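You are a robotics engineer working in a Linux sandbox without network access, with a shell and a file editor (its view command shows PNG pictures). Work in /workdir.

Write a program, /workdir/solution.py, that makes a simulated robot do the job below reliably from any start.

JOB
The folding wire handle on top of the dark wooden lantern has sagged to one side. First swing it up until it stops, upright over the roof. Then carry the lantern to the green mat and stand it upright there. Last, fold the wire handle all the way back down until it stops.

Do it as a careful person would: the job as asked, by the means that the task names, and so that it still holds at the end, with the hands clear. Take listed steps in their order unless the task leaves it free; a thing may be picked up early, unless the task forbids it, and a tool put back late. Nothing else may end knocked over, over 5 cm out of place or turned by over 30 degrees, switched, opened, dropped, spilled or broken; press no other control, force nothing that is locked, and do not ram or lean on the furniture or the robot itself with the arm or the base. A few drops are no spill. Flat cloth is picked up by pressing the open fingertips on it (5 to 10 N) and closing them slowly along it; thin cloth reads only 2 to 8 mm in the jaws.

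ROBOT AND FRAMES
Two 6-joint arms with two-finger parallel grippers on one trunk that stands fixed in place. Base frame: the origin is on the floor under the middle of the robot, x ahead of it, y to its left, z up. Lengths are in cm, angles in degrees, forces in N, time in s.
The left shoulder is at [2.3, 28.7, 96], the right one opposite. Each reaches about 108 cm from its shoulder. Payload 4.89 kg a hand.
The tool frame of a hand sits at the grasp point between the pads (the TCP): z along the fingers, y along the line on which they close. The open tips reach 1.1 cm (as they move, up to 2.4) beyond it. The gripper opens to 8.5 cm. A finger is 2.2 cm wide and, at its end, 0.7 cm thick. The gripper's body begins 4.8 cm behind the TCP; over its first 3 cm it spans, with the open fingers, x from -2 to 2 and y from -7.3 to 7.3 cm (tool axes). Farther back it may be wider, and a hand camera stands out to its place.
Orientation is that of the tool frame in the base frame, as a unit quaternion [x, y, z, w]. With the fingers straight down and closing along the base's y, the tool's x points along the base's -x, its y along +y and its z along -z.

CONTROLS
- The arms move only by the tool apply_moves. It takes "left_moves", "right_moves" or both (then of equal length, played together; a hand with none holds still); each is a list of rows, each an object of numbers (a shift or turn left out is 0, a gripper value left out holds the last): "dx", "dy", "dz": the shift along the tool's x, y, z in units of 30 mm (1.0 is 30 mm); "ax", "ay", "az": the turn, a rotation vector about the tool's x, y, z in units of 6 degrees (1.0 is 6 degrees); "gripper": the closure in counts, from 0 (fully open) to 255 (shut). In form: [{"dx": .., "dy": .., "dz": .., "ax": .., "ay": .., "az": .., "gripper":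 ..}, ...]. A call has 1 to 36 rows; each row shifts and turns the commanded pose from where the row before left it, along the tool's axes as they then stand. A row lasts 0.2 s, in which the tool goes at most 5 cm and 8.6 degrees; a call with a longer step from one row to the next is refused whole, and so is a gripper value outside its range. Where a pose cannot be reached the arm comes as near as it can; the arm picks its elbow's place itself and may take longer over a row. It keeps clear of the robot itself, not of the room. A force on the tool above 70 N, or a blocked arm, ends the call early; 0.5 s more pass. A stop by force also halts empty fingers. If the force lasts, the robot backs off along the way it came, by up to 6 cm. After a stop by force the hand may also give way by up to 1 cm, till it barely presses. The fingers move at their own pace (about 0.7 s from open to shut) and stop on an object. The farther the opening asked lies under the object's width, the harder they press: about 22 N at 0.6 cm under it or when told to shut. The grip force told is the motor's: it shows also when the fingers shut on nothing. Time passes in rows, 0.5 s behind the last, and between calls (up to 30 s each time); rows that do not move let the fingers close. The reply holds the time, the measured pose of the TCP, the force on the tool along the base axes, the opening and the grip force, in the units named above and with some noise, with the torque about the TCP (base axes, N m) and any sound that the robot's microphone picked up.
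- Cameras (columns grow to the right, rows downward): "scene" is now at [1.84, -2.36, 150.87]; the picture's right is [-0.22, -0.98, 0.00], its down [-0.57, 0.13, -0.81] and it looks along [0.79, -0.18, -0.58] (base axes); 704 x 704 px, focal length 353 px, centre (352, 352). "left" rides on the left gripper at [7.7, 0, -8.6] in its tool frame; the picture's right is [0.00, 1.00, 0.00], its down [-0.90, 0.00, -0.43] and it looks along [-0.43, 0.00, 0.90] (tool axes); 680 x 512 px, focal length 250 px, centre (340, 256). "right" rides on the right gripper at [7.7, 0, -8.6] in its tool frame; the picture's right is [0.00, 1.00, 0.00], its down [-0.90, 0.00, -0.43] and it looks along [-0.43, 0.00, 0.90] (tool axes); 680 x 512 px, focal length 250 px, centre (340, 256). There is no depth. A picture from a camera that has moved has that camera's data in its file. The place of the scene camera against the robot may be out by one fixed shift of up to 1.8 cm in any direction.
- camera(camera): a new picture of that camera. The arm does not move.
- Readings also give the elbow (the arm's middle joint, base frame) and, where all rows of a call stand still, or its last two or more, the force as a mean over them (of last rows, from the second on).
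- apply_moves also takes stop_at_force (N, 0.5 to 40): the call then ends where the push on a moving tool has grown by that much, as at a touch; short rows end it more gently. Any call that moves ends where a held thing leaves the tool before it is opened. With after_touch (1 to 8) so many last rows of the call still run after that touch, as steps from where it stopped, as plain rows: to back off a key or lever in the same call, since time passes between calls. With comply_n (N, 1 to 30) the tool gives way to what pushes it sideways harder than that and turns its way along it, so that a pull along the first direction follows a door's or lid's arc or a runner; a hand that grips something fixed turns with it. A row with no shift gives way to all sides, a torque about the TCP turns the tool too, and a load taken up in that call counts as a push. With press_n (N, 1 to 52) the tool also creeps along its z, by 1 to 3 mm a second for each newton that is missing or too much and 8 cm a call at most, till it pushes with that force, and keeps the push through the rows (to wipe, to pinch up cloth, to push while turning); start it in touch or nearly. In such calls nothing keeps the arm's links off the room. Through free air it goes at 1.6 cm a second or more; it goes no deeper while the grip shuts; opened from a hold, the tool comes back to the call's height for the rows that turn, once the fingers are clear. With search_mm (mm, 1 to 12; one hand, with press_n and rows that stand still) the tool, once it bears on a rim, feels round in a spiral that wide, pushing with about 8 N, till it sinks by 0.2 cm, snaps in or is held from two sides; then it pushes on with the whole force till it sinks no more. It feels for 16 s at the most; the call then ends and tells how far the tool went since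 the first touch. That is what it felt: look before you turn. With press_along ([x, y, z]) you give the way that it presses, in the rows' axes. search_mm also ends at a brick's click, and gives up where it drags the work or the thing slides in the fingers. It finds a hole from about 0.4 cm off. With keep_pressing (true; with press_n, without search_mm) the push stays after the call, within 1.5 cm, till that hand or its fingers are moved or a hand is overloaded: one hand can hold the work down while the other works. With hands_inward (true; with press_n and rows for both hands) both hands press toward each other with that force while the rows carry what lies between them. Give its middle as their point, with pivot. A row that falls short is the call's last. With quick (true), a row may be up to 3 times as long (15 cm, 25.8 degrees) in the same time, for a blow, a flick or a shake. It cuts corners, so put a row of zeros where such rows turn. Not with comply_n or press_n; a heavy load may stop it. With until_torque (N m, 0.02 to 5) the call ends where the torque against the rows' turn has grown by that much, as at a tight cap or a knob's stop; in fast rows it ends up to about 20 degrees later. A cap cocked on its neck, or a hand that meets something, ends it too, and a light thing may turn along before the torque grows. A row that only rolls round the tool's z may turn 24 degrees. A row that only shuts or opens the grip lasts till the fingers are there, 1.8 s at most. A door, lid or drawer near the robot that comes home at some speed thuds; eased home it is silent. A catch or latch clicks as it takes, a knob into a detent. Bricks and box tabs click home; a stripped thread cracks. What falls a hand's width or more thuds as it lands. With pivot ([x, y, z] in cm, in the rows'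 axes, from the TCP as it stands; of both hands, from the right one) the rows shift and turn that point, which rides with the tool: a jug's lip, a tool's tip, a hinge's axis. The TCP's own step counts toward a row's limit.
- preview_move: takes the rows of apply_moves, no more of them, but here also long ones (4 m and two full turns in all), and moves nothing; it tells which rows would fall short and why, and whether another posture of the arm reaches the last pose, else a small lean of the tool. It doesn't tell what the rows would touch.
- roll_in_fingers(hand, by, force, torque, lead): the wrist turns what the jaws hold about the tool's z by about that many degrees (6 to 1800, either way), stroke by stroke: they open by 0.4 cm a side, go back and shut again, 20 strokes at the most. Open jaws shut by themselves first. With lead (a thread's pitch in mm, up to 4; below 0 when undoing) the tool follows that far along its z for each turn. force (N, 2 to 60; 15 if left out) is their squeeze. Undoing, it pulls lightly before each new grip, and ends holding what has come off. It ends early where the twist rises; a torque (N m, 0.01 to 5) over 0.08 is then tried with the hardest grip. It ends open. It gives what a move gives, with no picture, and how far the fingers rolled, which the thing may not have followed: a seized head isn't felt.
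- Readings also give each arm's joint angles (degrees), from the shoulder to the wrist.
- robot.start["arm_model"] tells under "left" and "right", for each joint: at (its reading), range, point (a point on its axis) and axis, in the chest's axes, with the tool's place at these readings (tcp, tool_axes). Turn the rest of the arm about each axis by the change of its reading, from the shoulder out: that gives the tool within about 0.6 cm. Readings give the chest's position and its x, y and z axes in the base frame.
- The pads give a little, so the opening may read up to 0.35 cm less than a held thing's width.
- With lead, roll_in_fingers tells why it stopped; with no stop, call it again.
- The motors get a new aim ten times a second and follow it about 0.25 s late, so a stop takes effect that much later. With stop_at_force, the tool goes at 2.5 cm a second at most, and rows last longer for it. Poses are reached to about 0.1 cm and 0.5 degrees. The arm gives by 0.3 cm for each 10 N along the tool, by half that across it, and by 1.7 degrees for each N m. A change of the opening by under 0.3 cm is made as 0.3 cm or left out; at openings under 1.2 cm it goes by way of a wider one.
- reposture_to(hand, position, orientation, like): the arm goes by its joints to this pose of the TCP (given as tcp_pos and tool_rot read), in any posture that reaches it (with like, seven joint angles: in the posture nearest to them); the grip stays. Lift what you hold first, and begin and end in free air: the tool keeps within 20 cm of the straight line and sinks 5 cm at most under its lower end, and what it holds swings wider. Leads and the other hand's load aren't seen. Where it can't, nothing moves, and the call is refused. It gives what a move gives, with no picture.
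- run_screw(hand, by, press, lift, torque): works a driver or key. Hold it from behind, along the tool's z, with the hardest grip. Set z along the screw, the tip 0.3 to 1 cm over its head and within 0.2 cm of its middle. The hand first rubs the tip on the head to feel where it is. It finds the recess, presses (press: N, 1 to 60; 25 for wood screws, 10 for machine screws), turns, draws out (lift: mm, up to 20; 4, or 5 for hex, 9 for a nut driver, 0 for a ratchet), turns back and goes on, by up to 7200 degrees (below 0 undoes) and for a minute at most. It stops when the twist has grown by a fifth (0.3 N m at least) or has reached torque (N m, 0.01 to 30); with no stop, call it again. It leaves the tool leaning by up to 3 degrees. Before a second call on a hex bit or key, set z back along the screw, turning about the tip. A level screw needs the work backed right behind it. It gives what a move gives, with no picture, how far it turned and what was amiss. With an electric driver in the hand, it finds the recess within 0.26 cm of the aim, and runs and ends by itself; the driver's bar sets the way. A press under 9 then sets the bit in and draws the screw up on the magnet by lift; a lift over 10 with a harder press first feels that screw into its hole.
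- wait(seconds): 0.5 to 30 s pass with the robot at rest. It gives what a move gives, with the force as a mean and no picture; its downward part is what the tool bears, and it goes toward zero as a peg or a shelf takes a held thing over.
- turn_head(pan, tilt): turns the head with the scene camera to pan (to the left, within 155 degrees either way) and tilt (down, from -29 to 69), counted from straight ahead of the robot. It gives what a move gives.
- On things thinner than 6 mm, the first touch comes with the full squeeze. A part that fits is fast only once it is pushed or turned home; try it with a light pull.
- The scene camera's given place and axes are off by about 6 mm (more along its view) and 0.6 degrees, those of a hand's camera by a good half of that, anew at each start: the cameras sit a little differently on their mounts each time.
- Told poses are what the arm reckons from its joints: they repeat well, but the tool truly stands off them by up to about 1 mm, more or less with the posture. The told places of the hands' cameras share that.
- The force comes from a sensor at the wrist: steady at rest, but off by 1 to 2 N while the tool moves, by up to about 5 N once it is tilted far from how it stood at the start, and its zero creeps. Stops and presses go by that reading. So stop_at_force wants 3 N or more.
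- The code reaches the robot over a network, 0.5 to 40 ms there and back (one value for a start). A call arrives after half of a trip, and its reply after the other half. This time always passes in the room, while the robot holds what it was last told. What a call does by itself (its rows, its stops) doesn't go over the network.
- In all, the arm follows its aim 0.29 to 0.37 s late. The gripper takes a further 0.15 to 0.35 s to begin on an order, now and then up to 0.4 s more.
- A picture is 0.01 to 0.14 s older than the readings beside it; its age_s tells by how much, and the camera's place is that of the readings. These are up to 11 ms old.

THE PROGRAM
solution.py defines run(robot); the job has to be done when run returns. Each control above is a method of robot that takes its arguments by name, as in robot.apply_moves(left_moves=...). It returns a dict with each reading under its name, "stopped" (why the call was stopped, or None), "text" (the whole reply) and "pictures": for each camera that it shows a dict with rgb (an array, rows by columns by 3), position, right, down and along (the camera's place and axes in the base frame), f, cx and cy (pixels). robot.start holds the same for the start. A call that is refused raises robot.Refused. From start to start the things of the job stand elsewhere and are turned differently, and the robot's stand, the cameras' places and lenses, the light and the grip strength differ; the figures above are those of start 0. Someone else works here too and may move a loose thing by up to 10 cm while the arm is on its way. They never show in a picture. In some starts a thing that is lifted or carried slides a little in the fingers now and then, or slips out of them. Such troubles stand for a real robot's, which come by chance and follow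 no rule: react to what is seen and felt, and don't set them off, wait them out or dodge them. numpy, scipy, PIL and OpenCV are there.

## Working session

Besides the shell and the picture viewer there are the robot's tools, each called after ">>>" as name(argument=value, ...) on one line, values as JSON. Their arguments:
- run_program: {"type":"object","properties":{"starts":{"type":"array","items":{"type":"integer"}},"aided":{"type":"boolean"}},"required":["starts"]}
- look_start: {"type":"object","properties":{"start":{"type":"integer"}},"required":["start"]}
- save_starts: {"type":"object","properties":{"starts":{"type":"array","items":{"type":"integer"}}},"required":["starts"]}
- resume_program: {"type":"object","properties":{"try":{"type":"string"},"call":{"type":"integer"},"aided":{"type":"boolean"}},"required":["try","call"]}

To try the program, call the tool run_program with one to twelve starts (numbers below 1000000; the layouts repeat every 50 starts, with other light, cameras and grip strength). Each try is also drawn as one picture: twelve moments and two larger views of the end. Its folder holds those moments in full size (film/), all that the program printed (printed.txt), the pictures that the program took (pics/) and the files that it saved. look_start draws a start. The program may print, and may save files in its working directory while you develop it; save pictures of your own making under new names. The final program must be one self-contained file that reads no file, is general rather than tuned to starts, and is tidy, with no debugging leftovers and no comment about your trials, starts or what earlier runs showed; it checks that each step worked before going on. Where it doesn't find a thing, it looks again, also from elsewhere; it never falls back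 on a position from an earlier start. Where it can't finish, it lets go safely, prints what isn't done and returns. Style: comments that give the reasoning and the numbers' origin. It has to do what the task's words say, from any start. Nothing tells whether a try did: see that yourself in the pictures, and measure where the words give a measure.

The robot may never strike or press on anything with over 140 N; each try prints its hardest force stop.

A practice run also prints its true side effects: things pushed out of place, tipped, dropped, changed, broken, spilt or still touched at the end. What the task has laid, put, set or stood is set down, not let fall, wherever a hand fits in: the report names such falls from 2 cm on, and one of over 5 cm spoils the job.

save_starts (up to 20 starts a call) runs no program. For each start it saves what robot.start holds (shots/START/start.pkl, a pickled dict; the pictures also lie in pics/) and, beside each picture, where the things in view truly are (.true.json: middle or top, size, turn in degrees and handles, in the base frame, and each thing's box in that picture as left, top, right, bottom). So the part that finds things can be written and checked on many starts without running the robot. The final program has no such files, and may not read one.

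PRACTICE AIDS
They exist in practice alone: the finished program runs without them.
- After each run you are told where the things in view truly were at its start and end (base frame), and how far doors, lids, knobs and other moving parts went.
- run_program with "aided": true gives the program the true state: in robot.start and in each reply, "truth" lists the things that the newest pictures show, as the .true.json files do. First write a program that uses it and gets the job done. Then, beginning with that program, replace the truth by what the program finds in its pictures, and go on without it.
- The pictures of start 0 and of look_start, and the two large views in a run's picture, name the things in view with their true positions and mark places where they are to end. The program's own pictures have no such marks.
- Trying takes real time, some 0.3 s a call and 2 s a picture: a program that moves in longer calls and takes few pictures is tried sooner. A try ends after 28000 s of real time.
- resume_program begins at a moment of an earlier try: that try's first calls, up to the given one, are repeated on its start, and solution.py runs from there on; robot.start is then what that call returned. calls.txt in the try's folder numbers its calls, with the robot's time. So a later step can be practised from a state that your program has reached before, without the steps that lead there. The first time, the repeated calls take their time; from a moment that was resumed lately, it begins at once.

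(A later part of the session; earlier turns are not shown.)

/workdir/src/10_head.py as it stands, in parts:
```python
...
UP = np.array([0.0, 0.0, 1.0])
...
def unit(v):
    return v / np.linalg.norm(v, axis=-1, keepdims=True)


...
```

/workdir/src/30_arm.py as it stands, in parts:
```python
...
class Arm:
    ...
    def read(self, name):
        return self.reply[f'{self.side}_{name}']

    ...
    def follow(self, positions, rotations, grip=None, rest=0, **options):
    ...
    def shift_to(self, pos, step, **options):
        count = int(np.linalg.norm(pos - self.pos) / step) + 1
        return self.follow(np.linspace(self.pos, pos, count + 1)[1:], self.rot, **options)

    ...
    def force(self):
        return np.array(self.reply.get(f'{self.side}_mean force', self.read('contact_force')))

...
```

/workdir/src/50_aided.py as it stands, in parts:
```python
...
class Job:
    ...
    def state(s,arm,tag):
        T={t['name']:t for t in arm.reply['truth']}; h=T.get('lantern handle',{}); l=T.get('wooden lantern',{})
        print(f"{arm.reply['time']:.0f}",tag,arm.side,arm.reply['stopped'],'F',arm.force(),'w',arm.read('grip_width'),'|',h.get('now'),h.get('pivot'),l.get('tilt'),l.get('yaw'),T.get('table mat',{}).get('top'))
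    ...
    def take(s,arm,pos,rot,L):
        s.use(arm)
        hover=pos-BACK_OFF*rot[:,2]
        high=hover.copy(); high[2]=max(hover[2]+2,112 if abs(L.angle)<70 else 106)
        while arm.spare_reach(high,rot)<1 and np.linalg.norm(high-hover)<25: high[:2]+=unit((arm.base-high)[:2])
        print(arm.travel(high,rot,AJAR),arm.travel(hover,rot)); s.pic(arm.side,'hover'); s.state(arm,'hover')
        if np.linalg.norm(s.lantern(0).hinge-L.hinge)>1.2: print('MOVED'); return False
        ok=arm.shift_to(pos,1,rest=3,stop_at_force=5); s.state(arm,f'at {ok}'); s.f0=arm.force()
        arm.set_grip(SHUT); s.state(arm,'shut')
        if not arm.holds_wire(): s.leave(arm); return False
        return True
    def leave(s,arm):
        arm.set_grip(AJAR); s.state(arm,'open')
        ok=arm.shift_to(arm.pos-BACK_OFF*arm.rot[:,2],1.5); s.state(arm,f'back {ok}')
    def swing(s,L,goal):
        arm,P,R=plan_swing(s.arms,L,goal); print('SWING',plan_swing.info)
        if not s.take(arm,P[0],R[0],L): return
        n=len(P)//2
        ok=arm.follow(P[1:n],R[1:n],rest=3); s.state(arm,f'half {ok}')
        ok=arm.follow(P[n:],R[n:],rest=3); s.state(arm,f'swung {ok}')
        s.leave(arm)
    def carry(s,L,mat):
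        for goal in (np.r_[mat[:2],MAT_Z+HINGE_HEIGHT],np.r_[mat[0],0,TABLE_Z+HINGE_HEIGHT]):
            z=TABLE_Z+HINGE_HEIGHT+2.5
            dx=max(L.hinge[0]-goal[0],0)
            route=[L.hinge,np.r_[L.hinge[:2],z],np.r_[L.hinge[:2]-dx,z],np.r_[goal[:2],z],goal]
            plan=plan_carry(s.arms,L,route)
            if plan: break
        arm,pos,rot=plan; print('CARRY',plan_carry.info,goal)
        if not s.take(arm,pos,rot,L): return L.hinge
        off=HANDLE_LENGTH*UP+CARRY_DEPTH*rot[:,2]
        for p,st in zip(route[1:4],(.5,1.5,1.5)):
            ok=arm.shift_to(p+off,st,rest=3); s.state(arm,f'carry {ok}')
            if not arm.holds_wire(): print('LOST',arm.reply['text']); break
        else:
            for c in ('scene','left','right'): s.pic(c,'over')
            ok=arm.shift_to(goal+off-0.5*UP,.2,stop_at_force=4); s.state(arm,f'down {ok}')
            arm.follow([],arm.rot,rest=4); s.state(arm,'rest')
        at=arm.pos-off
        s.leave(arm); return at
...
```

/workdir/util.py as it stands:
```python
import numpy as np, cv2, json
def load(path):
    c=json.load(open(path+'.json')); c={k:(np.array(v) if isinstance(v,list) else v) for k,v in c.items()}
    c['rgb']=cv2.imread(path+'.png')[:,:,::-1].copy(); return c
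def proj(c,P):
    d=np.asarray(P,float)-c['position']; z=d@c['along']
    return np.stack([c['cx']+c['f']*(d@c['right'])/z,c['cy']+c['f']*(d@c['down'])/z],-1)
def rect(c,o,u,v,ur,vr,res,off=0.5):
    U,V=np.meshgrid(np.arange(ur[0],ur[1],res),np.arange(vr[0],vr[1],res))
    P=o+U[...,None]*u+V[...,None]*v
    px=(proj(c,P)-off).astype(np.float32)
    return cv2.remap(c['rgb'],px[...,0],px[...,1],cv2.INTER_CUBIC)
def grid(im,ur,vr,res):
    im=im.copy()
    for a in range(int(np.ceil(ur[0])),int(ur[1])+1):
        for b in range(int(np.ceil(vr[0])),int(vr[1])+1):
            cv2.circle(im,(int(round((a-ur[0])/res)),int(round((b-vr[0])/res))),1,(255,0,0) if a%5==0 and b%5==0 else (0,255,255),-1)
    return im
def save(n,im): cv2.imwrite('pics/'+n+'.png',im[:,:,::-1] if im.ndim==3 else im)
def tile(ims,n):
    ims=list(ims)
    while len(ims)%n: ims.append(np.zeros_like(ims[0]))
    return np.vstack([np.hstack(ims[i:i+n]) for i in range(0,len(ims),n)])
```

>>> run_program(starts=[0,3,12,14], aided=true)

```text
start 0: the program ran to its end; ended at 111 s after 61 calls; force stops 0; side effects: none; picture: runs/006_start0/film.png
truly, at the start (base frame, cm): lantern handle middle [82.0, -5.2, 93.4], turned to 88.0 degrees (shut 0.0, open 88.0); wooden lantern middle [81.7, 1.7, 85.6], turned -96.0 degrees; table mat top [83.0, -25.0, 75.6], turned -90.0 degrees
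truly, at the end (base frame, cm): lantern handle middle [83.7, -32.1, 94.0], turned to 88.0 degrees (shut 0.0, open 88.0); wooden lantern middle [83.1, -25.1, 86.2], turned -93.0 degrees; table mat top [83.0, -25.0, 75.6], turned -90.0 degrees
truly, parts that move: lantern handle turns from 0 (shut) to 88 (open) degrees: 88 at the start, -1.4 to 88 on the way, 88 at the end; lantern hook turns from 0 (shut) to 175 (open) degrees: 160 at the start, 160 to 160 on the way, 160 at the end; lantern door turns from 0 (shut) to 120 (open) degrees: 19 at the start, 18.7 to 19 on the way, 18.8 at the end; left table drawer slides from 0 (shut) to 320 (open) mm: 0 at the start, 0 to 0 on the way, 0 at the end; lighter trigger slides from 0 (shut) to 9 (open) mm: -0 at the start, -0 to -0 on the way, -0 at the end; mousse jar lid turns from 0 (shut) to 215 (open) degrees: 196.1 at the start, 196.1 to 196.1 on the way, 196.1 at the end; right table drawer slides from 0 (shut) to 320 (open) mm: 0 at the start, 0 to 0 on the way, 0 at the end
.0, -25.0, 75.6]
44 look True left None F [-0.3  0.  -0.2] w 8.52 | -1.2 [81.5, 1.3, 93.1] 0 -96.0 [83.0, -25.0, 75.6]
46 look True left None F [ 0.  -0.2 -0.2] w 8.52 | -1.2 [81.5, 1.3, 93.1] 0 -96.0 [83.0, -25.0, 75.6]
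CARRY ('right', np.float64(15.0), np.float64(15.0), np.float64(180.0), np.float64(0.24)) [ 83.  -25.   93.7]
True True
55 hover right None F [ 0.1 -0.4  1.4] w 2.96 | -1.2 [81.5, 1.3, 93.1] 0 -96.0 None
60 at True right None F [-0.18  0.03  0.89] w 2.96 | -1.2 [81.5, 1.3, 93.1] 0 -96.0 None
62 shut right None F [-0.13 -0.35  1.15] w 0.36 | -0.5 [81.5, 1.5, 93.1] 0 -93.0 None
64 carry True right None F [ 0.52 -0.54 -5.96] w 0.36 | 1.6 [81.6, 1.8, 95.7] 1 -92.0 None
66 carry True right None F [ 0.23 -0.24 -5.3 ] w 0.36 | 1.6 [81.5, 1.7, 95.7] 1 -92.0 None
70 carry True right None F [ 0.08 -0.51 -5.2 ] w 0.36 | 3.4 [82.4, -24.7, 95.6] 2 -93.0 None
74 down False right stopped in row 12 (right hand): the force on the tool changed by as much as was asked; the commanded pose now lies on the row's line, as far along as the tool got F [ 0.5  0.  -4.4] w 0.36 | -0.1 [82.6, -25.1, 93.8] 0 -92.0 None
75 rest right None F [ 0.35  0.01 -4.88] w 0.36 | 0.3 [82.6, -25.0, 93.8] 0 -92.0 None
77 open right None F [ 0.25 -0.12 -0.34] w 2.99 | -0.3 [82.7, -25.1, 93.7] 0 -92.0 None
79 back True right None F [ 0.4 -0.1  0.5] w 2.99 | -0.3 [82.7, -25.1, 93.7] 0 -92.0 None
81 look True right None F [-0.3 -1.   0.9] w 8.52 | -0.3 [82.7, -25.1, 93.7] 0 -92.0 None
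83 look True right None F [-1.3 -0.2 -0.1] w 8.52 | -0.3 [82.7, -25.1, 93.7] 0 -92.0 None
SWING ('right', np.float64(-25.0), np.float64(25.0), np.float64(5.0), np.float64(180.0), np.float64(0.24))
True True
86 hover right None F [-1.2  0.7 -0.2] w 2.96 | -0.3 [82.7, -25.1, 93.7] 0 -92.0 None
90 at True right None F [-1.43 -0.03 -1.3 ] w 2.96 | -0.3 [82.7, -25.1, 93.7] 0 -92.0 None
93 shut right None F [-1.46  0.24 -1.28] w 0.44 | -0.2 [82.7, -25.1, 93.7] 0 -92.0 None
96 half True right None F [ 0.29 -2.6   2.68] w 0.53 | 40.6 [82.7, -25.2, 93.7] 0 -93.0 None
100 swung True right None F [-0.41 -1.24  1.66] w 0.59 | 87.1 [82.7, -25.1, 93.7] 0 -93.0 None
102 open right None F [-0.03 -0.51  1.39] w 2.99 | 88.0 [82.7, -25.1, 93.7] 0 -93.0 None
104 back True right None F [ 1.  -1.   0.1] w 2.99 | 88.0 [82.7, -25.1, 93.7] 0 -93.0 None
106 look True right None F [-0.5 -0.3  0.6] w 8.52 | 88.0 [82.7, -25.1, 93.7] 0 -93.0 None
108 look True right None F [-0.8 -0.1 -0.2] w 8.52 | 88.0 [82.7, -25.1, 93.7] 0 -93.0 None

start 3: the program ran to its end; ended at 114 s after 60 calls; force stops 0; side effects: none; picture: runs/006_start3/film.png
truly, at the start (base frame, cm): lantern handle middle [83.0, 26.6, 93.4], turned to 88.0 degrees (shut 0.0, open 88.0); wooden lantern middle [76.1, 28.0, 85.6], turned -19.0 degrees; table mat top [74.2, -34.8, 75.6], turned 93.0 degrees
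truly, at the end (base frame, cm): lantern handle middle [82.6, -35.1, 94.0], turned to 88.0 degrees (shut 0.0, open 88.0); wooden lantern middle [75.7, -34.1, 86.2], turned -17.0 degrees; table mat top [74.2, -34.8, 75.6], turned 93.0 degrees
truly, parts that move: lantern handle turns from 0 (shut) to 88 (open) degrees: 88 at the start, -8.1 to 88 on the way, 88 at the end; lantern door turns from 0 (shut) to 120 (open) degrees: 19 at the start, 18.7 to 19 on the way, 18.8 at the end; lantern hook turns from 0 (shut) to 175 (open) degrees: 160 at the start, 160 to 160 on the way, 160 at the end; mousse jar lid turns from 0 (shut) to 215 (open) degrees: 196.1 at the start, 196.1 to 196.1 on the way, 196.1 at the end; lighter trigger slides from 0 (shut) to 9 (open) mm: -0 at the start, -0 to -0 on the way, -0 at the end
 27.4, 93.1] 0 -18.0 [74.2, -34.8, 75.6]
38 look True left None F [-0.5 -0.3  0.2] w 8.53 | -0.7 [76.8, 27.4, 93.1] 0 -18.0 [74.2, -34.8, 75.6]
CARRY ('right', np.float64(-30.0), np.float64(30.0), np.float64(180.0), np.float64(1.39)) [ 74.2 -34.8  93.7]
True True
48 hover right None F [-1.3 -0.4  0.9] w 3.05 | -0.7 [76.8, 27.4, 93.1] 0 -18.0 [74.2, -34.8, 75.6]
52 at True right None F [-1.29 -0.45  0.81] w 3.05 | -0.7 [76.8, 27.4, 93.1] 0 -18.0 [74.2, -34.8, 75.6]
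54 shut right None F [-1.53 -0.63  0.84] w 0.47 | -1.3 [77.1, 27.4, 93.2] 0 -16.0 [74.2, -34.8, 75.6]
57 carry True right None F [-1.2  -0.25 -5.69] w 0.45 | -2.5 [77.9, 27.4, 95.7] 2 -16.0 [74.2, -34.8, 75.6]
59 carry True right None F [-1.38 -0.27 -5.48] w 0.45 | -3.8 [75.2, 24.5, 95.7] 1 -16.0 [74.2, -34.8, 75.6]
69 carry True right None F [-1.6   0.03 -5.15] w 0.45 | -3.8 [75.3, -34.4, 95.4] 1 -16.0 None
72 down False right stopped in row 11 (right hand): the force on the tool changed by as much as was asked; the commanded pose now lies on the row's line, as far along as the tool got F [-1.9 -0.5 -2. ] w 0.45 | -7.3 [75.8, -34.7, 93.8] 0 -16.0 None
73 rest right None F [-1.84 -0.59 -2.67] w 0.45 | -7.2 [75.8, -34.7, 93.8] 0 -16.0 None
76 open right None F [-1.68 -0.32  0.49] w 3.0 | -6.9 [75.8, -34.7, 93.7] 0 -16.0 None
77 back True right None F [-1.6 -0.3  0.3] w 3.0 | -6.9 [75.8, -34.7, 93.7] 0 -16.0 None
80 look True right None F [-1.3 -0.6  0.8] w 8.47 | -6.9 [75.8, -34.7, 93.7] 0 -16.0 None
82 look True right None F [-0.9 -1.2  0.3] w 8.47 | -6.9 [75.8, -34.7, 93.7] 0 -16.0 None
SWING ('right', np.float64(-30.0), np.float64(0.0), np.float64(5.0), np.float64(0.0), np.float64(0.77))
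True True
87 hover right None F [-1.2 -1.5  0.9] w 2.95 | -6.9 [75.8, -34.7, 93.7] 0 -16.0 None
91 at True right None F [-1.4  -1.43  1.34] w 2.95 | -6.9 [75.8, -34.7, 93.7] 0 -16.0 None
93 shut right None F [-1.84 -1.38  1.35] w 0.45 | -8.1 [75.8, -34.7, 93.7] 0 -16.0 None
97 half True right None F [-0.01 -3.    3.71] w 0.55 | 36.6 [76.0, -34.7, 93.7] 0 -17.0 None
101 swung True right None F [ 0.39 -0.27  0.08] w 0.6 | 87.2 [75.6, -34.4, 93.7] 0 -17.0 None
103 open right None F [-0.15  0.18  0.16] w 3.0 | 88.0 [75.6, -34.4, 93.7] 0 -17.0 None
104 back True right None F [-0.6  0.  -0.5] w 3.0 | 88.0 [75.6, -34.4, 93.7] 0 -17.0 None
109 look True right None F [-1.  -0.8  1.2] w 8.47 | 88.0 [75.6, -34.4, 93.7] 0 -17.0 None
112 look True right None F [-0.8 -1.1  0.6] w 8.47 | 88.0 [75.6, -34.4, 93.7] 0 -17.0 None

start 12: the program ran to its end; ended at 139 s after 78 calls; force stops 0; side effects: none; picture: runs/006_start12/film.png
truly, at the start (base frame, cm): lantern handle middle [91.9, 17.7, 93.4], turned to 88.0 degrees (shut 0.0, open 88.0); wooden lantern middle [97.5, 21.8, 85.6], turned -152.0 degrees; table mat top [84.3, -36.1, 75.6], turned -81.0 degrees
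truly, at the end (base frame, cm): lantern handle middle [79.6, -41.1, 94.0], turned to 88.0 degrees (shut 0.0, open 88.0); wooden lantern middle [84.5, -36.1, 86.2], turned -143.0 degrees; table mat top [84.3, -36.1, 75.6], turned -81.0 degrees
truly, parts that move: lantern handle turns from 0 (shut) to 88 (open) degrees: 88 at the start, -1 to 88 on the way, 88 at the end; lantern door turns from 0 (shut) to 120 (open) degrees: 19 at the start, 19 to 19.3 on the way, 19.3 at the end; mousse jar lid turns from 0 (shut) to 215 (open) degrees: 196.1 at the start, 196.1 to 196.1 on the way, 196.1 at the end; lighter trigger slides from 0 (shut) to 9 (open) mm: -0 at the start, -0 to -0 on the way, -0 at the end; mousse jar clasp turns from 0 (shut) to 140 (open) degrees: 139.5 at the start, 139.5 to 139.5 on the way, 139.5 at the end; left table drawer slides from 0 (shut) to 320 (open) mm: 0 at the start, 0 to 0 on the way, 0 at the end; lantern hook turns from 0 (shut) to 175 (open) degrees: 160 at the start, 160 to 160 on the way, 160 at the end; right table drawer slides from 0 (shut) to 320 (open) mm: 0 at the start, 0 to 0 on the way, 0 at the end
84.3, -36.1, 75.6]
76 look True right None F [-0.7  0.2 -1.2] w 8.53 | 1.5 [84.6, 0.5, 93.1] 0 -148.0 [84.3, -36.1, 75.6]
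CARRY ('right', np.float64(20.0), np.float64(5.0), np.float64(180.0), np.float64(0.4)) [ 84.3 -36.1  93.7]
True True
80 hover right None F [ 0.1  0.2 -0.3] w 2.99 | 1.5 [84.6, 0.5, 93.1] 0 -148.0 [84.3, -36.1, 75.6]
84 at True right None F [ 0.11 -0.5  -0.5 ] w 2.99 | 1.5 [84.6, 0.5, 93.1] 0 -148.0 [84.3, -36.1, 75.6]
86 shut right None F [-0.43 -0.92 -0.91] w 0.39 | 4.0 [84.7, 0.5, 93.1] 0 -147.0 [84.3, -36.1, 75.6]
89 carry True right None F [-0.68 -0.83 -7.05] w 0.36 | 4.2 [84.6, 0.5, 95.6] 2 -145.0 [84.3, -36.1, 75.6]
90 carry True right None F [-0.24  0.11 -7.34] w 0.36 | 4.2 [84.5, 0.3, 95.7] 2 -145.0 [84.3, -36.1, 75.6]
96 carry True right None F [ 0.17 -0.17 -6.9 ] w 0.36 | 3.1 [84.4, -35.3, 94.9] 2 -144.0 None
99 down False right stopped in row 9 (right hand): the force on the tool changed by as much as was asked; the commanded pose now lies on the row's line, as far along as the tool got F [-0.2 -0.7 -5.8] w 0.36 | -0.6 [84.1, -35.6, 93.8] 1 -143.0 None
100 rest right None F [-0.18 -0.47 -6.76] w 0.36 | -0.3 [84.2, -35.6, 93.8] 1 -143.0 None
102 open right None F [-0.32 -0.56 -1.64] w 2.99 | -1.0 [84.3, -35.8, 93.7] 0 -143.0 None
104 back True right None F [-0.2  0.4 -1.4] w 2.99 | -1.0 [84.3, -35.8, 93.7] 0 -143.0 None
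107 look True right None F [ 0.  -0.2 -1.7] w 8.53 | -1.0 [84.3, -35.8, 93.7] 0 -143.0 None
110 look True right None F [-1.6  0.1  0. ] w 8.53 | -1.0 [84.3, -35.8, 93.7] 0 -143.0 None
SWING ('right', np.float64(-5.0), np.float64(30.0), np.float64(10.0), np.float64(180.0), np.float64(0.43))
True True
113 hover right None F [-0.3 -0.8  0.5] w 2.96 | -1.0 [84.3, -35.8, 93.7] 0 -143.0 None
117 at True right None F [-0.2  -0.07  0.46] w 2.96 | -1.0 [84.3, -35.8, 93.7] 0 -143.0 None
119 shut right None F [-0.5  -0.23 -0.04] w 0.36 | -0.9 [84.3, -35.8, 93.7] 0 -143.0 None
122 half True right None F [ 0.48 -0.08  0.29] w 0.47 | 39.3 [84.3, -35.8, 93.7] 0 -143.0 None
126 swung True right None F [-0.72 -0.57 -0.78] w 0.6 | 87.7 [84.3, -35.8, 93.7] 0 -143.0 None
129 open right None F [-0.36  0.3  -0.81] w 2.99 | 88.0 [84.3, -35.8, 93.7] 0 -143.0 None
130 back True right None F [-0.8  0.7 -1.3] w 2.99 | 88.0 [84.3, -35.8, 93.7] 0 -143.0 None
133 look True right None F [-1.2 -0.1 -1.2] w 8.53 | 88.0 [84.3, -35.8, 93.7] 0 -143.0 None
136 look True right None F [-1.7 -0.2 -0.6] w 8.53 | 88.0 [84.3, -35.8, 93.7] 0 -143.0 None

start 14: the program ran to its end; ended at 109 s after 59 calls; force stops 0; side effects: none; picture: runs/006_start14/film.png
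truly, at the start (base frame, cm): lantern handle middle [88.3, 24.3, 93.4], turned to 88.0 degrees (shut 0.0, open 88.0); wooden lantern middle [81.3, 24.9, 85.6], turned -13.0 degrees; table mat top [81.1, -10.7, 75.6], turned -87.0 degrees
truly, at the end (base frame, cm): lantern handle middle [89.7, -11.3, 94.0], turned to 88.0 degrees (shut 0.0, open 88.0); wooden lantern middle [82.8, -10.4, 86.2], turned -16.0 degrees; table mat top [81.1, -10.7, 75.6], turned -87.0 degrees
truly, parts that move: lantern handle turns from 0 (shut) to 88 (open) degrees: 88 at the start, -5.8 to 88 on the way, 88 at the end; lantern door turns from 0 (shut) to 120 (open) degrees: 19 at the start, 18.7 to 19 on the way, 18.8 at the end; lantern hook turns from 0 (shut) to 175 (open) degrees: 160 at the start, 160 to 160 on the way, 160 at the end; mousse jar lid turns from 0 (shut) to 215 (open) degrees: 196.1 at the start, 196.1 to 196.1 on the way, 196.1 at the end; lighter trigger slides from 0 (shut) to 9 (open) mm: -0 at the start, -0 to -0 on the way, -0 at the end; mousse jar clasp turns from 0 (shut) to 140 (open) degrees: 139.5 at the start, 139.5 to 139.5 on the way, 139.5 at the end; left table drawer slides from 0 (shut) to 320 (open) mm: 0 at the start, 0 to 0 on the way, 0 at the end
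 | -4.5 [82.7, 24.5, 93.1] 0 -12.0 [81.1, -10.7, 75.6]
37 look True left None F [-0.1 -0.2 -0.3] w 8.53 | -4.5 [82.7, 24.5, 93.1] 0 -12.0 [81.1, -10.7, 75.6]
CARRY ('left', np.float64(-25.0), np.float64(-10.0), np.float64(0.0), np.float64(0.69)) [ 81.1 -10.7  93.7]
True True
42 hover left None F [ 0.6 -0.6  0.6] w 3.01 | -4.5 [82.7, 24.5, 93.1] 0 -12.0 [81.1, -10.7, 75.6]
46 at True left None F [ 1.29  0.18 -0.41] w 3.01 | -4.5 [82.7, 24.5, 93.1] 0 -12.0 [81.1, -10.7, 75.6]
48 shut left None F [ 0.96  0.65 -0.38] w 0.4 | -5.4 [82.8, 24.5, 93.2] 0 -14.0 [81.1, -10.7, 75.6]
51 carry True left None F [ 0.35  0.02 -6.48] w 0.4 | -4.0 [83.8, 24.4, 95.7] 1 -15.0 [81.1, -10.7, 75.6]
53 carry True left None F [ 0.57  0.22 -5.89] w 0.4 | -2.8 [81.8, 22.9, 95.7] 1 -15.0 [81.1, -10.7, 75.6]
58 carry True left None F [ 0.38  0.29 -6.52] w 0.4 | -2.7 [81.8, -11.4, 95.7] 1 -15.0 None
62 down False left stopped in row 12 (left hand): the force on the tool changed by as much as was asked; the commanded pose now lies on the row's line, as far along as the tool got F [ 0.8  1.  -4.7] w 0.4 | -5.8 [82.3, -11.2, 93.8] 0 -15.0 None
63 rest left None F [ 0.73  0.69 -5.57] w 0.4 | -5.6 [82.3, -11.2, 93.8] 0 -15.0 None
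66 open left None F [ 0.38 -0.16 -1.29] w 3.01 | -5.4 [82.3, -11.1, 93.7] 0 -15.0 None
67 back True left None F [0.4 0.7 0. ] w 3.01 | -5.4 [82.3, -11.1, 93.7] 0 -15.0 None
75 look True right None F [-1.3 -0.2  0.2] w 8.53 | -5.4 [82.3, -11.1, 93.7] 0 -15.0 None
78 look True right None F [-0.9  0.9  0.4] w 8.53 | -5.4 [82.3, -11.1, 93.7] 0 -15.0 None
SWING ('right', np.float64(-30.0), np.float64(-15.0), np.float64(10.0), np.float64(180.0), np.float64(1.02))
True True
83 hover right None F [-1.8  0.2  0.2] w 3.01 | -5.4 [82.3, -11.1, 93.7] 0 -15.0 None
87 at True right None F [-1.66  0.45  0.09] w 3.01 | -5.4 [82.3, -11.1, 93.7] 0 -15.0 None
89 shut right None F [-1.97  0.37  0.16] w 0.43 | -4.8 [82.3, -11.1, 93.7] 0 -15.0 None
93 half True right None F [-2.32 -0.94 -0.06] w 0.59 | 40.3 [82.3, -11.0, 93.8] 0 -16.0 None
97 swung True right None F [-2.21 -0.84  2.43] w 0.65 | 88.0 [82.7, -10.7, 93.7] 0 -16.0 None
99 open right None F [-0.52 -0.03  0.81] w 3.01 | 88.0 [82.7, -10.7, 93.7] 0 -16.0 None
100 back True right None F [-1.2 -0.6 -0.2] w 3.01 | 88.0 [82.7, -10.7, 93.7] 0 -16.0 None
103 look True right None F [-1.5 -0.3  0. ] w 8.53 | 88.0 [82.7, -10.7, 93.7] 0 -16.0 None
105 look True right None F [-0.5  0.6 -0.5] w 8.53 | 88.0 [82.7, -10.7, 93.7] 0 -16.0 None
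```

```bash
cd /workdir; for d in $(ls -d runs/* | tail -4 | head -2); do echo $d; cat $d/printed.txt; done
```

```text
runs/006_start0
8 look True left None F [-0.3  0.2  0.1] w 8.52 | 88.0 [81.3, 1.8, 93.1] 0 -96.0 [83.0, -25.0, 75.6]
10 look True left None F [ 0.3 -0.1 -0.4] w 8.52 | 88.0 [81.3, 1.8, 93.1] 0 -96.0 [83.0, -25.0, 75.6]
SWING ('right', np.float64(30.0), np.float64(-5.0), np.float64(20.0), np.float64(180.0), np.float64(0.57))
True True
19 hover right None F [0.4 0.2 1.6] w 2.99 | 88.0 [81.3, 1.8, 93.1] 0 -96.0 None
23 at True right None F [ 0.87 -0.12  1.61] w 2.99 | 88.0 [81.3, 1.8, 93.1] 0 -96.0 None
25 shut right None F [-0.41  1.63  2.84] w 0.59 | 88.0 [81.3, 1.5, 93.2] 0 -95.0 None
29 half True right None F [-0.72 -1.22  1.88] w 0.53 | 47.2 [81.4, 1.3, 93.1] 0 -96.0 None
32 swung True right None F [-1.96 -0.07 -2.72] w 0.32 | -1.4 [81.5, 1.3, 93.2] 0 -96.0 None
35 open right None F [-1.07  0.36 -0.55] w 2.99 | -1.2 [81.5, 1.3, 93.1] 0 -96.0 None
36 back True right None F [-1.1 -0.2  0.1] w 2.99 | -1.2 [81.5, 1.3, 93.1] 0 -96.0 [83.0, -25.0, 75.6]
44 look True left None F [-0.3  0.  -0.2] w 8.52 | -1.2 [81.5, 1.3, 93.1] 0 -96.0 [83.0, -25.0, 75.6]
46 look True left None F [ 0.  -0.2 -0.2] w 8.52 | -1.2 [81.5, 1.3, 93.1] 0 -96.0 [83.0, -25.0, 75.6]
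CARRY ('right', np.float64(15.0), np.float64(15.0), np.float64(180.0), np.float64(0.24)) [ 83.  -25.   93.7]
True True
55 hover right None F [ 0.1 -0.4  1.4] w 2.96 | -1.2 [81.5, 1.3, 93.1] 0 -96.0 None
60 at True right None F [-0.18  0.03  0.89] w 2.96 | -1.2 [81.5, 1.3, 93.1] 0 -96.0 None
62 shut right None F [-0.13 -0.35  1.15] w 0.36 | -0.5 [81.5, 1.5, 93.1] 0 -93.0 None
64 carry True right None F [ 0.52 -0.54 -5.96] w 0.36 | 1.6 [81.6, 1.8, 95.7] 1 -92.0 None
66 carry True right None F [ 0.23 -0.24 -5.3 ] w 0.36 | 1.6 [81.5, 1.7, 95.7] 1 -92.0 None
70 carry True right None F [ 0.08 -0.51 -5.2 ] w 0.36 | 3.4 [82.4, -24.7, 95.6] 2 -93.0 None
74 down False right stopped in row 12 (right hand): the force on the tool changed by as much as was asked; the commanded pose now lies on the row's line, as far along as the tool got F [ 0.5  0.  -4.4] w 0.36 | -0.1 [82.6, -25.1, 93.8] 0 -92.0 None
75 rest right None F [ 0.35  0.01 -4.88] w 0.36 | 0.3 [82.6, -25.0, 93.8] 0 -92.0 None
77 open right None F [ 0.25 -0.12 -0.34] w 2.99 | -0.3 [82.7, -25.1, 93.7] 0 -92.0 None
79 back True right None F [ 0.4 -0.1  0.5] w 2.99 | -0.3 [82.7, -25.1, 93.7] 0 -92.0 None
81 look True right None F [-0.3 -1.   0.9] w 8.52 | -0.3 [82.7, -25.1, 93.7] 0 -92.0 None
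83 look True right None F [-1.3 -0.2 -0.1] w 8.52 | -0.3 [82.7, -25.1, 93.7] 0 -92.0 None
SWING ('right', np.float64(-25.0), np.float64(25.0), np.float64(5.0), np.float64(180.0), np.float64(0.24))
True True
86 hover right None F [-1.2  0.7 -0.2] w 2.96 | -0.3 [82.7, -25.1, 93.7] 0 -92.0 None
90 at True right None F [-1.43 -0.03 -1.3 ] w 2.96 | -0.3 [82.7, -25.1, 93.7] 0 -92.0 None
93 shut right None F [-1.46  0.24 -1.28] w 0.44 | -0.2 [82.7, -25.1, 93.7] 0 -92.0 None
96 half True right None F [ 0.29 -2.6   2.68] w 0.53 | 40.6 [82.7, -25.2, 93.7] 0 -93.0 None
100 swung True right None F [-0.41 -1.24  1.66] w 0.59 | 87.1 [82.7, -25.1, 93.7] 0 -93.0 None
102 open right None F [-0.03 -0.51  1.39] w 2.99 | 88.0 [82.7, -25.1, 93.7] 0 -93.0 None
104 back True right None F [ 1.  -1.   0.1] w 2.99 | 88.0 [82.7, -25.1, 93.7] 0 -93.0 None
106 look True right None F [-0.5 -0.3  0.6] w 8.52 | 88.0 [82.7, -25.1, 93.7] 0 -93.0 None
108 look True right None F [-0.8 -0.1 -0.2] w 8.52 | 88.0 [82.7, -25.1, 93.7] 0 -93.0 None
runs/006_start12
8 look True left None F [ 0.9 -1.1  0.3] w 8.53 | 88.0 [97.3, 22.2, 93.1] 0 -152.0 [84.3, -36.1, 75.6]
11 look True left None F [ 0.5 -0.6  1. ] w 8.53 | 88.0 [97.3, 22.2, 93.1] 0 -152.0 [84.3, -36.1, 75.6]
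SWING ('left', np.float64(30.0), np.float64(15.0), np.float64(20.0), np.float64(180.0), np.float64(0.97))
True True
14 hover left None F [ 1.3 -1.3  1. ] w 3.04 | 88.0 [97.3, 22.2, 93.1] 0 -152.0 [84.3, -36.1, 75.6]
18 at True left None F [ 1.05 -1.18  0.84] w 3.04 | 88.0 [97.3, 22.2, 93.1] 0 -152.0 [84.3, -36.1, 75.6]
21 shut left None F [ 1.6  -0.24  2.19] w 0.6 | 88.0 [97.2, 22.2, 93.2] 0 -151.0 [84.3, -36.1, 75.6]
24 half True left None F [ 1.31 -1.14  0.67] w 0.44 | 47.2 [97.2, 22.2, 93.1] 0 -151.0 [84.3, -36.1, 75.6]
28 swung True left None F [-0.43 -0.95 -2.94] w 0.39 | -0.6 [97.1, 22.1, 93.2] 0 -152.0 [84.3, -36.1, 75.6]
30 open left None F [ 0.54 -0.62 -0.23] w 2.99 | -0.9 [97.1, 22.1, 93.1] 0 -151.0 [84.3, -36.1, 75.6]
32 back True left None F [ 1.3 -0.6  0.6] w 2.99 | -0.9 [97.1, 22.1, 93.1] 0 -151.0 [84.3, -36.1, 75.6]
35 look True left None F [ 1.4 -0.9 -0.1] w 8.53 | -0.9 [97.1, 22.1, 93.1] 0 -151.0 [84.3, -36.1, 75.6]
37 look True left None F [ 0.1 -1.1  0.8] w 8.53 | -0.9 [97.1, 22.1, 93.1] 0 -151.0 [84.3, -36.1, 75.6]
CARRY ('left', np.float64(25.0), np.float64(20.0), np.float64(180.0), np.float64(0.61)) [84.3  0.  93.1]
True True
42 hover left None F [ 1.5 -1.2  0.7] w 3.04 | -0.9 [97.1, 22.1, 93.1] 0 -151.0 [84.3, -36.1, 75.6]
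47 at True left None F [ 1.12 -0.86  0.9 ] w 3.04 | -0.9 [97.1, 22.1, 93.1] 0 -151.0 [84.3, -36.1, 75.6]
49 shut left None F [ 0.76 -0.79  0.7 ] w 0.47 | -0.9 [97.1, 22.1, 93.1] 0 -151.0 [84.3, -36.1, 75.6]
51 carry True left None F [ 1.13 -0.78 -5.57] w 0.39 | 3.4 [97.7, 22.5, 95.6] 1 -150.0 [84.3, -36.1, 75.6]
55 carry True left None F [ 1.24 -0.71 -5.21] w 0.39 | 4.3 [84.8, 9.8, 95.3] 2 -148.0 [84.3, -36.1, 75.6]
58 carry True left None F [ 1.33 -0.79 -5.88] w 0.39 | 4.3 [84.7, 0.7, 95.3] 2 -148.0 [84.3, -36.1, 75.6]
61 down False left stopped in row 14 (left hand): the force on the tool changed by as much as was asked; the commanded pose now lies on the row's line, as far along as the tool got F [ 1.4 -1.3 -4.1] w 0.44 | 1.6 [84.6, 0.5, 93.2] 0 -148.0 [84.3, -36.1, 75.6]
62 rest left None F [ 1.22 -0.81 -5.13] w 0.44 | 1.8 [84.6, 0.5, 93.2] 0 -148.0 [84.3, -36.1, 75.6]
65 open left None F [ 1.16 -0.63  0.09] w 2.99 | 1.5 [84.6, 0.5, 93.1] 0 -148.0 [84.3, -36.1, 75.6]
66 back True left None F [ 1.1 -0.7  0. ] w 2.99 | 1.5 [84.6, 0.5, 93.1] 0 -148.0 [84.3, -36.1, 75.6]
73 look True right None F [-0.1  0.3 -0.9] w 8.53 | 1.5 [84.6, 0.5, 93.1] 0 -148.0 [84.3, -36.1, 75.6]
76 look True right None F [-0.7  0.2 -1.2] w 8.53 | 1.5 [84.6, 0.5, 93.1] 0 -148.0 [84.3, -36.1, 75.6]
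CARRY ('right', np.float64(20.0), np.float64(5.0), np.float64(180.0), np.float64(0.4)) [ 84.3 -36.1  93.7]
True True
80 hover right None F [ 0.1  0.2 -0.3] w 2.99 | 1.5 [84.6, 0.5, 93.1] 0 -148.0 [84.3, -36.1, 75.6]
84 at True right None F [ 0.11 -0.5  -0.5 ] w 2.99 | 1.5 [84.6, 0.5, 93.1] 0 -148.0 [84.3, -36.1, 75.6]
86 shut right None F [-0.43 -0.92 -0.91] w 0.39 | 4.0 [84.7, 0.5, 93.1] 0 -147.0 [84.3, -36.1, 75.6]
89 carry True right None F [-0.68 -0.83 -7.05] w 0.36 | 4.2 [84.6, 0.5, 95.6] 2 -145.0 [84.3, -36.1, 75.6]
90 carry True right None F [-0.24  0.11 -7.34] w 0.36 | 4.2 [84.5, 0.3, 95.7] 2 -145.0 [84.3, -36.1, 75.6]
96 carry True right None F [ 0.17 -0.17 -6.9 ] w 0.36 | 3.1 [84.4, -35.3, 94.9] 2 -144.0 None
99 down False right stopped in row 9 (right hand): the force on the tool changed by as much as was asked; the commanded pose now lies on the row's line, as far along as the tool got F [-0.2 -0.7 -5.8] w 0.36 | -0.6 [84.1, -35.6, 93.8] 1 -143.0 None
100 rest right None F [-0.18 -0.47 -6.76] w 0.36 | -0.3 [84.2, -35.6, 93.8] 1 -143.0 None
102 open right None F [-0.32 -0.56 -1.64] w 2.99 | -1.0 [84.3, -35.8, 93.7] 0 -143.0 None
104 back True right None F [-0.2  0.4 -1.4] w 2.99 | -1.0 [84.3, -35.8, 93.7] 0 -143.0 None
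107 look True right None F [ 0.  -0.2 -1.7] w 8.53 | -1.0 [84.3, -35.8, 93.7] 0 -143.0 None
110 look True right None F [-1.6  0.1  0. ] w 8.53 | -1.0 [84.3, -35.8, 93.7] 0 -143.0 None
SWING ('right', np.float64(-5.0), np.float64(30.0), np.float64(10.0), np.float64(180.0), np.float64(0.43))
True True
113 hover right None F [-0.3 -0.8  0.5] w 2.96 | -1.0 [84.3, -35.8, 93.7] 0 -143.0 None
117 at True right None F [-0.2  -0.07  0.46] w 2.96 | -1.0 [84.3, -35.8, 93.7] 0 -143.0 None
119 shut right None F [-0.5  -0.23 -0.04] w 0.36 | -0.9 [84.3, -35.8, 93.7] 0 -143.0 None
122 half True right None F [ 0.48 -0.08  0.29] w 0.47 | 39.3 [84.3, -35.8, 93.7] 0 -143.0 None
126 swung True right None F [-0.72 -0.57 -0.78] w 0.6 | 87.7 [84.3, -35.8, 93.7] 0 -143.0 None
129 open right None F [-0.36  0.3  -0.81] w 2.99 | 88.0 [84.3, -35.8, 93.7] 0 -143.0 None
130 back True right None F [-0.8  0.7 -1.3] w 2.99 | 88.0 [84.3, -35.8, 93.7] 0 -143.0 None
133 look True right None F [-1.2 -0.1 -1.2] w 8.53 | 88.0 [84.3, -35.8, 93.7] 0 -143.0 None
136 look True right None F [-1.7 -0.2 -0.6] w 8.53 | 88.0 [84.3, -35.8, 93.7] 0 -143.0 None
```

```bash
cd /workdir; sed -n 3,11p runs/006_start14/printed.txt | cut -c1-110;  sed -n 3,11p runs/006_start3/printed.txt | cut -c1-110
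cat >> util.py <<'E'
import glob,os
def run_pics(d):
    fs=[f[:-5] for f in sorted(glob.glob(d+'/pics/*.json')) if not os.path.basename(f).startswith('000_')]
    log=json.load(open(d+'/log.json')) if os.path.exists(d+'/log.json') else [dict(cam=f.split('_')[-1],tag='') for f in fs]
    assert len(fs)==len(log),(d,len(fs),len(log))
    for f,l in zip(fs,log): l['file']=f
    return log
E
python3 -c "
from util import *
ims=[]
for d in ['runs/006_start14','runs/006_start12']:
  for l in [l for l in run_pics(d) if l['cam']!='scene' and l['tag'] in('look','hover','over')][:8]:
    im=cv2.resize(load(l['file'])['rgb'],None,fx=.55,fy=.55,interpolation=cv2.INTER_AREA); cv2.putText(im,l['tag'],(5,20),0,.6,(255,255,255),2); ims.append(im)
save('a',tile(ims,4))"
```

```text
SWING ('left', np.float64(-10.0), np.float64(-30.0), np.float64(-5.0), np.float64(0.0), np.float64(0.91))
True True
14 hover left None F [0.5 0.5 0.4] w 3.04 | 88.0 [81.2, 24.5, 93.1] 0 -13.0 [81.1, -10.7, 75.6]
18 at True left None F [-0.19  0.71  0.13] w 3.04 | 88.0 [81.2, 24.5, 93.1] 0 -13.0 [81.1, -10.7, 75.6]
20 shut left None F [-1.36  0.53  0.36] w 0.59 | 87.1 [81.7, 24.4, 93.2] 1 -12.0 [81.1, -10.7, 75.6]
24 half True left None F [-1.01  0.26 -1.95] w 0.59 | 46.6 [81.8, 24.4, 93.1] 0 -13.0 [81.1, -10.7, 75.6]
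27 swung True left None F [ 0.89  0.26 -6.77] w 0.43 | -3.3 [82.5, 24.5, 93.3] 1 -12.0 [81.1, -10.7, 75.6]
30 open left None F [ 0.41 -0.47 -1.68] w 3.01 | -4.5 [82.7, 24.5, 93.1] 0 -12.0 [81.1, -10.7, 75.6]
31 back True left None F [ 0.2  0.3 -0.7] w 3.01 | -4.5 [82.7, 24.5, 93.1] 0 -12.0 [81.1, -10.7, 75.6]
SWING ('left', np.float64(-5.0), np.float64(-25.0), np.float64(0.0), np.float64(180.0), np.float64(0.73))
True True
16 hover left None F [0.  0.  0.4] w 3.0 | 88.0 [76.0, 27.6, 93.1] 0 -19.0 [74.2, -34.8, 75.6]
20 at True left None F [ 0.04 -0.03  0.2 ] w 3.0 | 88.0 [76.0, 27.6, 93.1] 0 -19.0 [74.2, -34.8, 75.6]
22 shut left None F [-1.39  0.81  0.13] w 0.6 | 87.3 [76.7, 27.2, 93.3] 1 -18.0 [74.2, -34.8, 75.6]
26 half True left None F [ 1.59 -1.42  1.09] w 0.55 | 46.8 [76.9, 27.0, 93.1] 0 -16.0 [74.2, -34.8, 75.6]
30 swung True left None F [-0.19 -0.56 -2.14] w 0.45 | -1.3 [76.9, 27.6, 93.2] 1 -18.0 [74.2, -34.8, 75.6]
32 open left None F [ 0.28  0.2  -0.48] w 3.0 | -0.7 [76.8, 27.4, 93.1] 0 -18.0 [74.2, -34.8, 75.6]
33 back True left None F [ 0.3  0.7 -0.3] w 3.0 | -0.7 [76.8, 27.4, 93.1] 0 -18.0 [74.2, -34.8, 75.6]
```

View /workdir/pics/a.png

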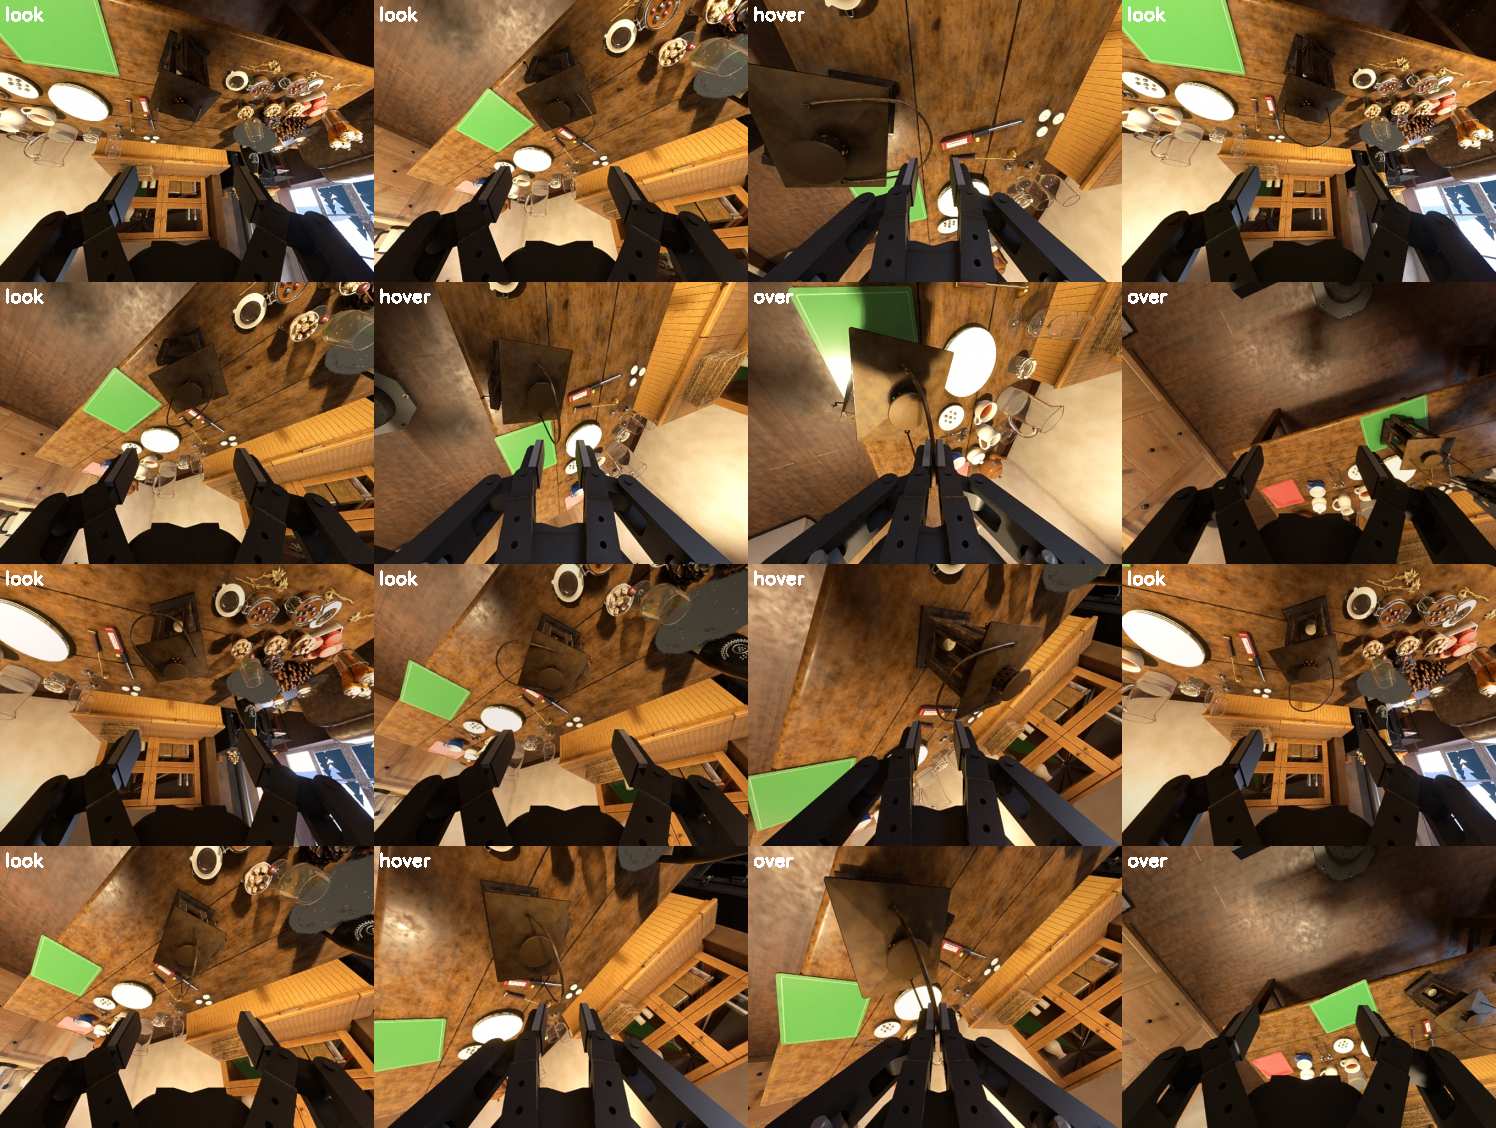

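```bash
cd /workdir; python3 - <<'E'
s=open('src/50_aided.py').read()
s=s.replace("LOG=[]","LOG=[]\nimport builtins\ndef print(*a): builtins.print(*a,file=open('trace.txt','a'))")
old=s[s.index("        n=len(P)//2"):s.index("        s.leave(arm)\n    def carry")]
s=s.replace(old,'''        out=unit(P-L.hinge); give=0
        for part in np.array_split(np.arange(1,len(P)),len(P)//6+1):
            ok=arm.follow(P[part]+give*out[part],R[part],rest=3); s.state(arm,f'part {ok} {give:.2f}')
            o=out[part[-1]]
            give+=np.clip(0.04*((arm.force()-s.f0)@o-2*o[2]),-.4,.4)
''')
s=s.replace("arm.follow([],arm.rot,rest=4); s.state(arm,'rest')","arm.shift_to(arm.pos-0.2*UP,.1,rest=4); s.state(arm,'rest')")
open('src/50_aided.py','w').write(s)
E
cat src/10_head.py src/30_arm.py src/50_aided.py > solution.py
```

```text
(no output)
```

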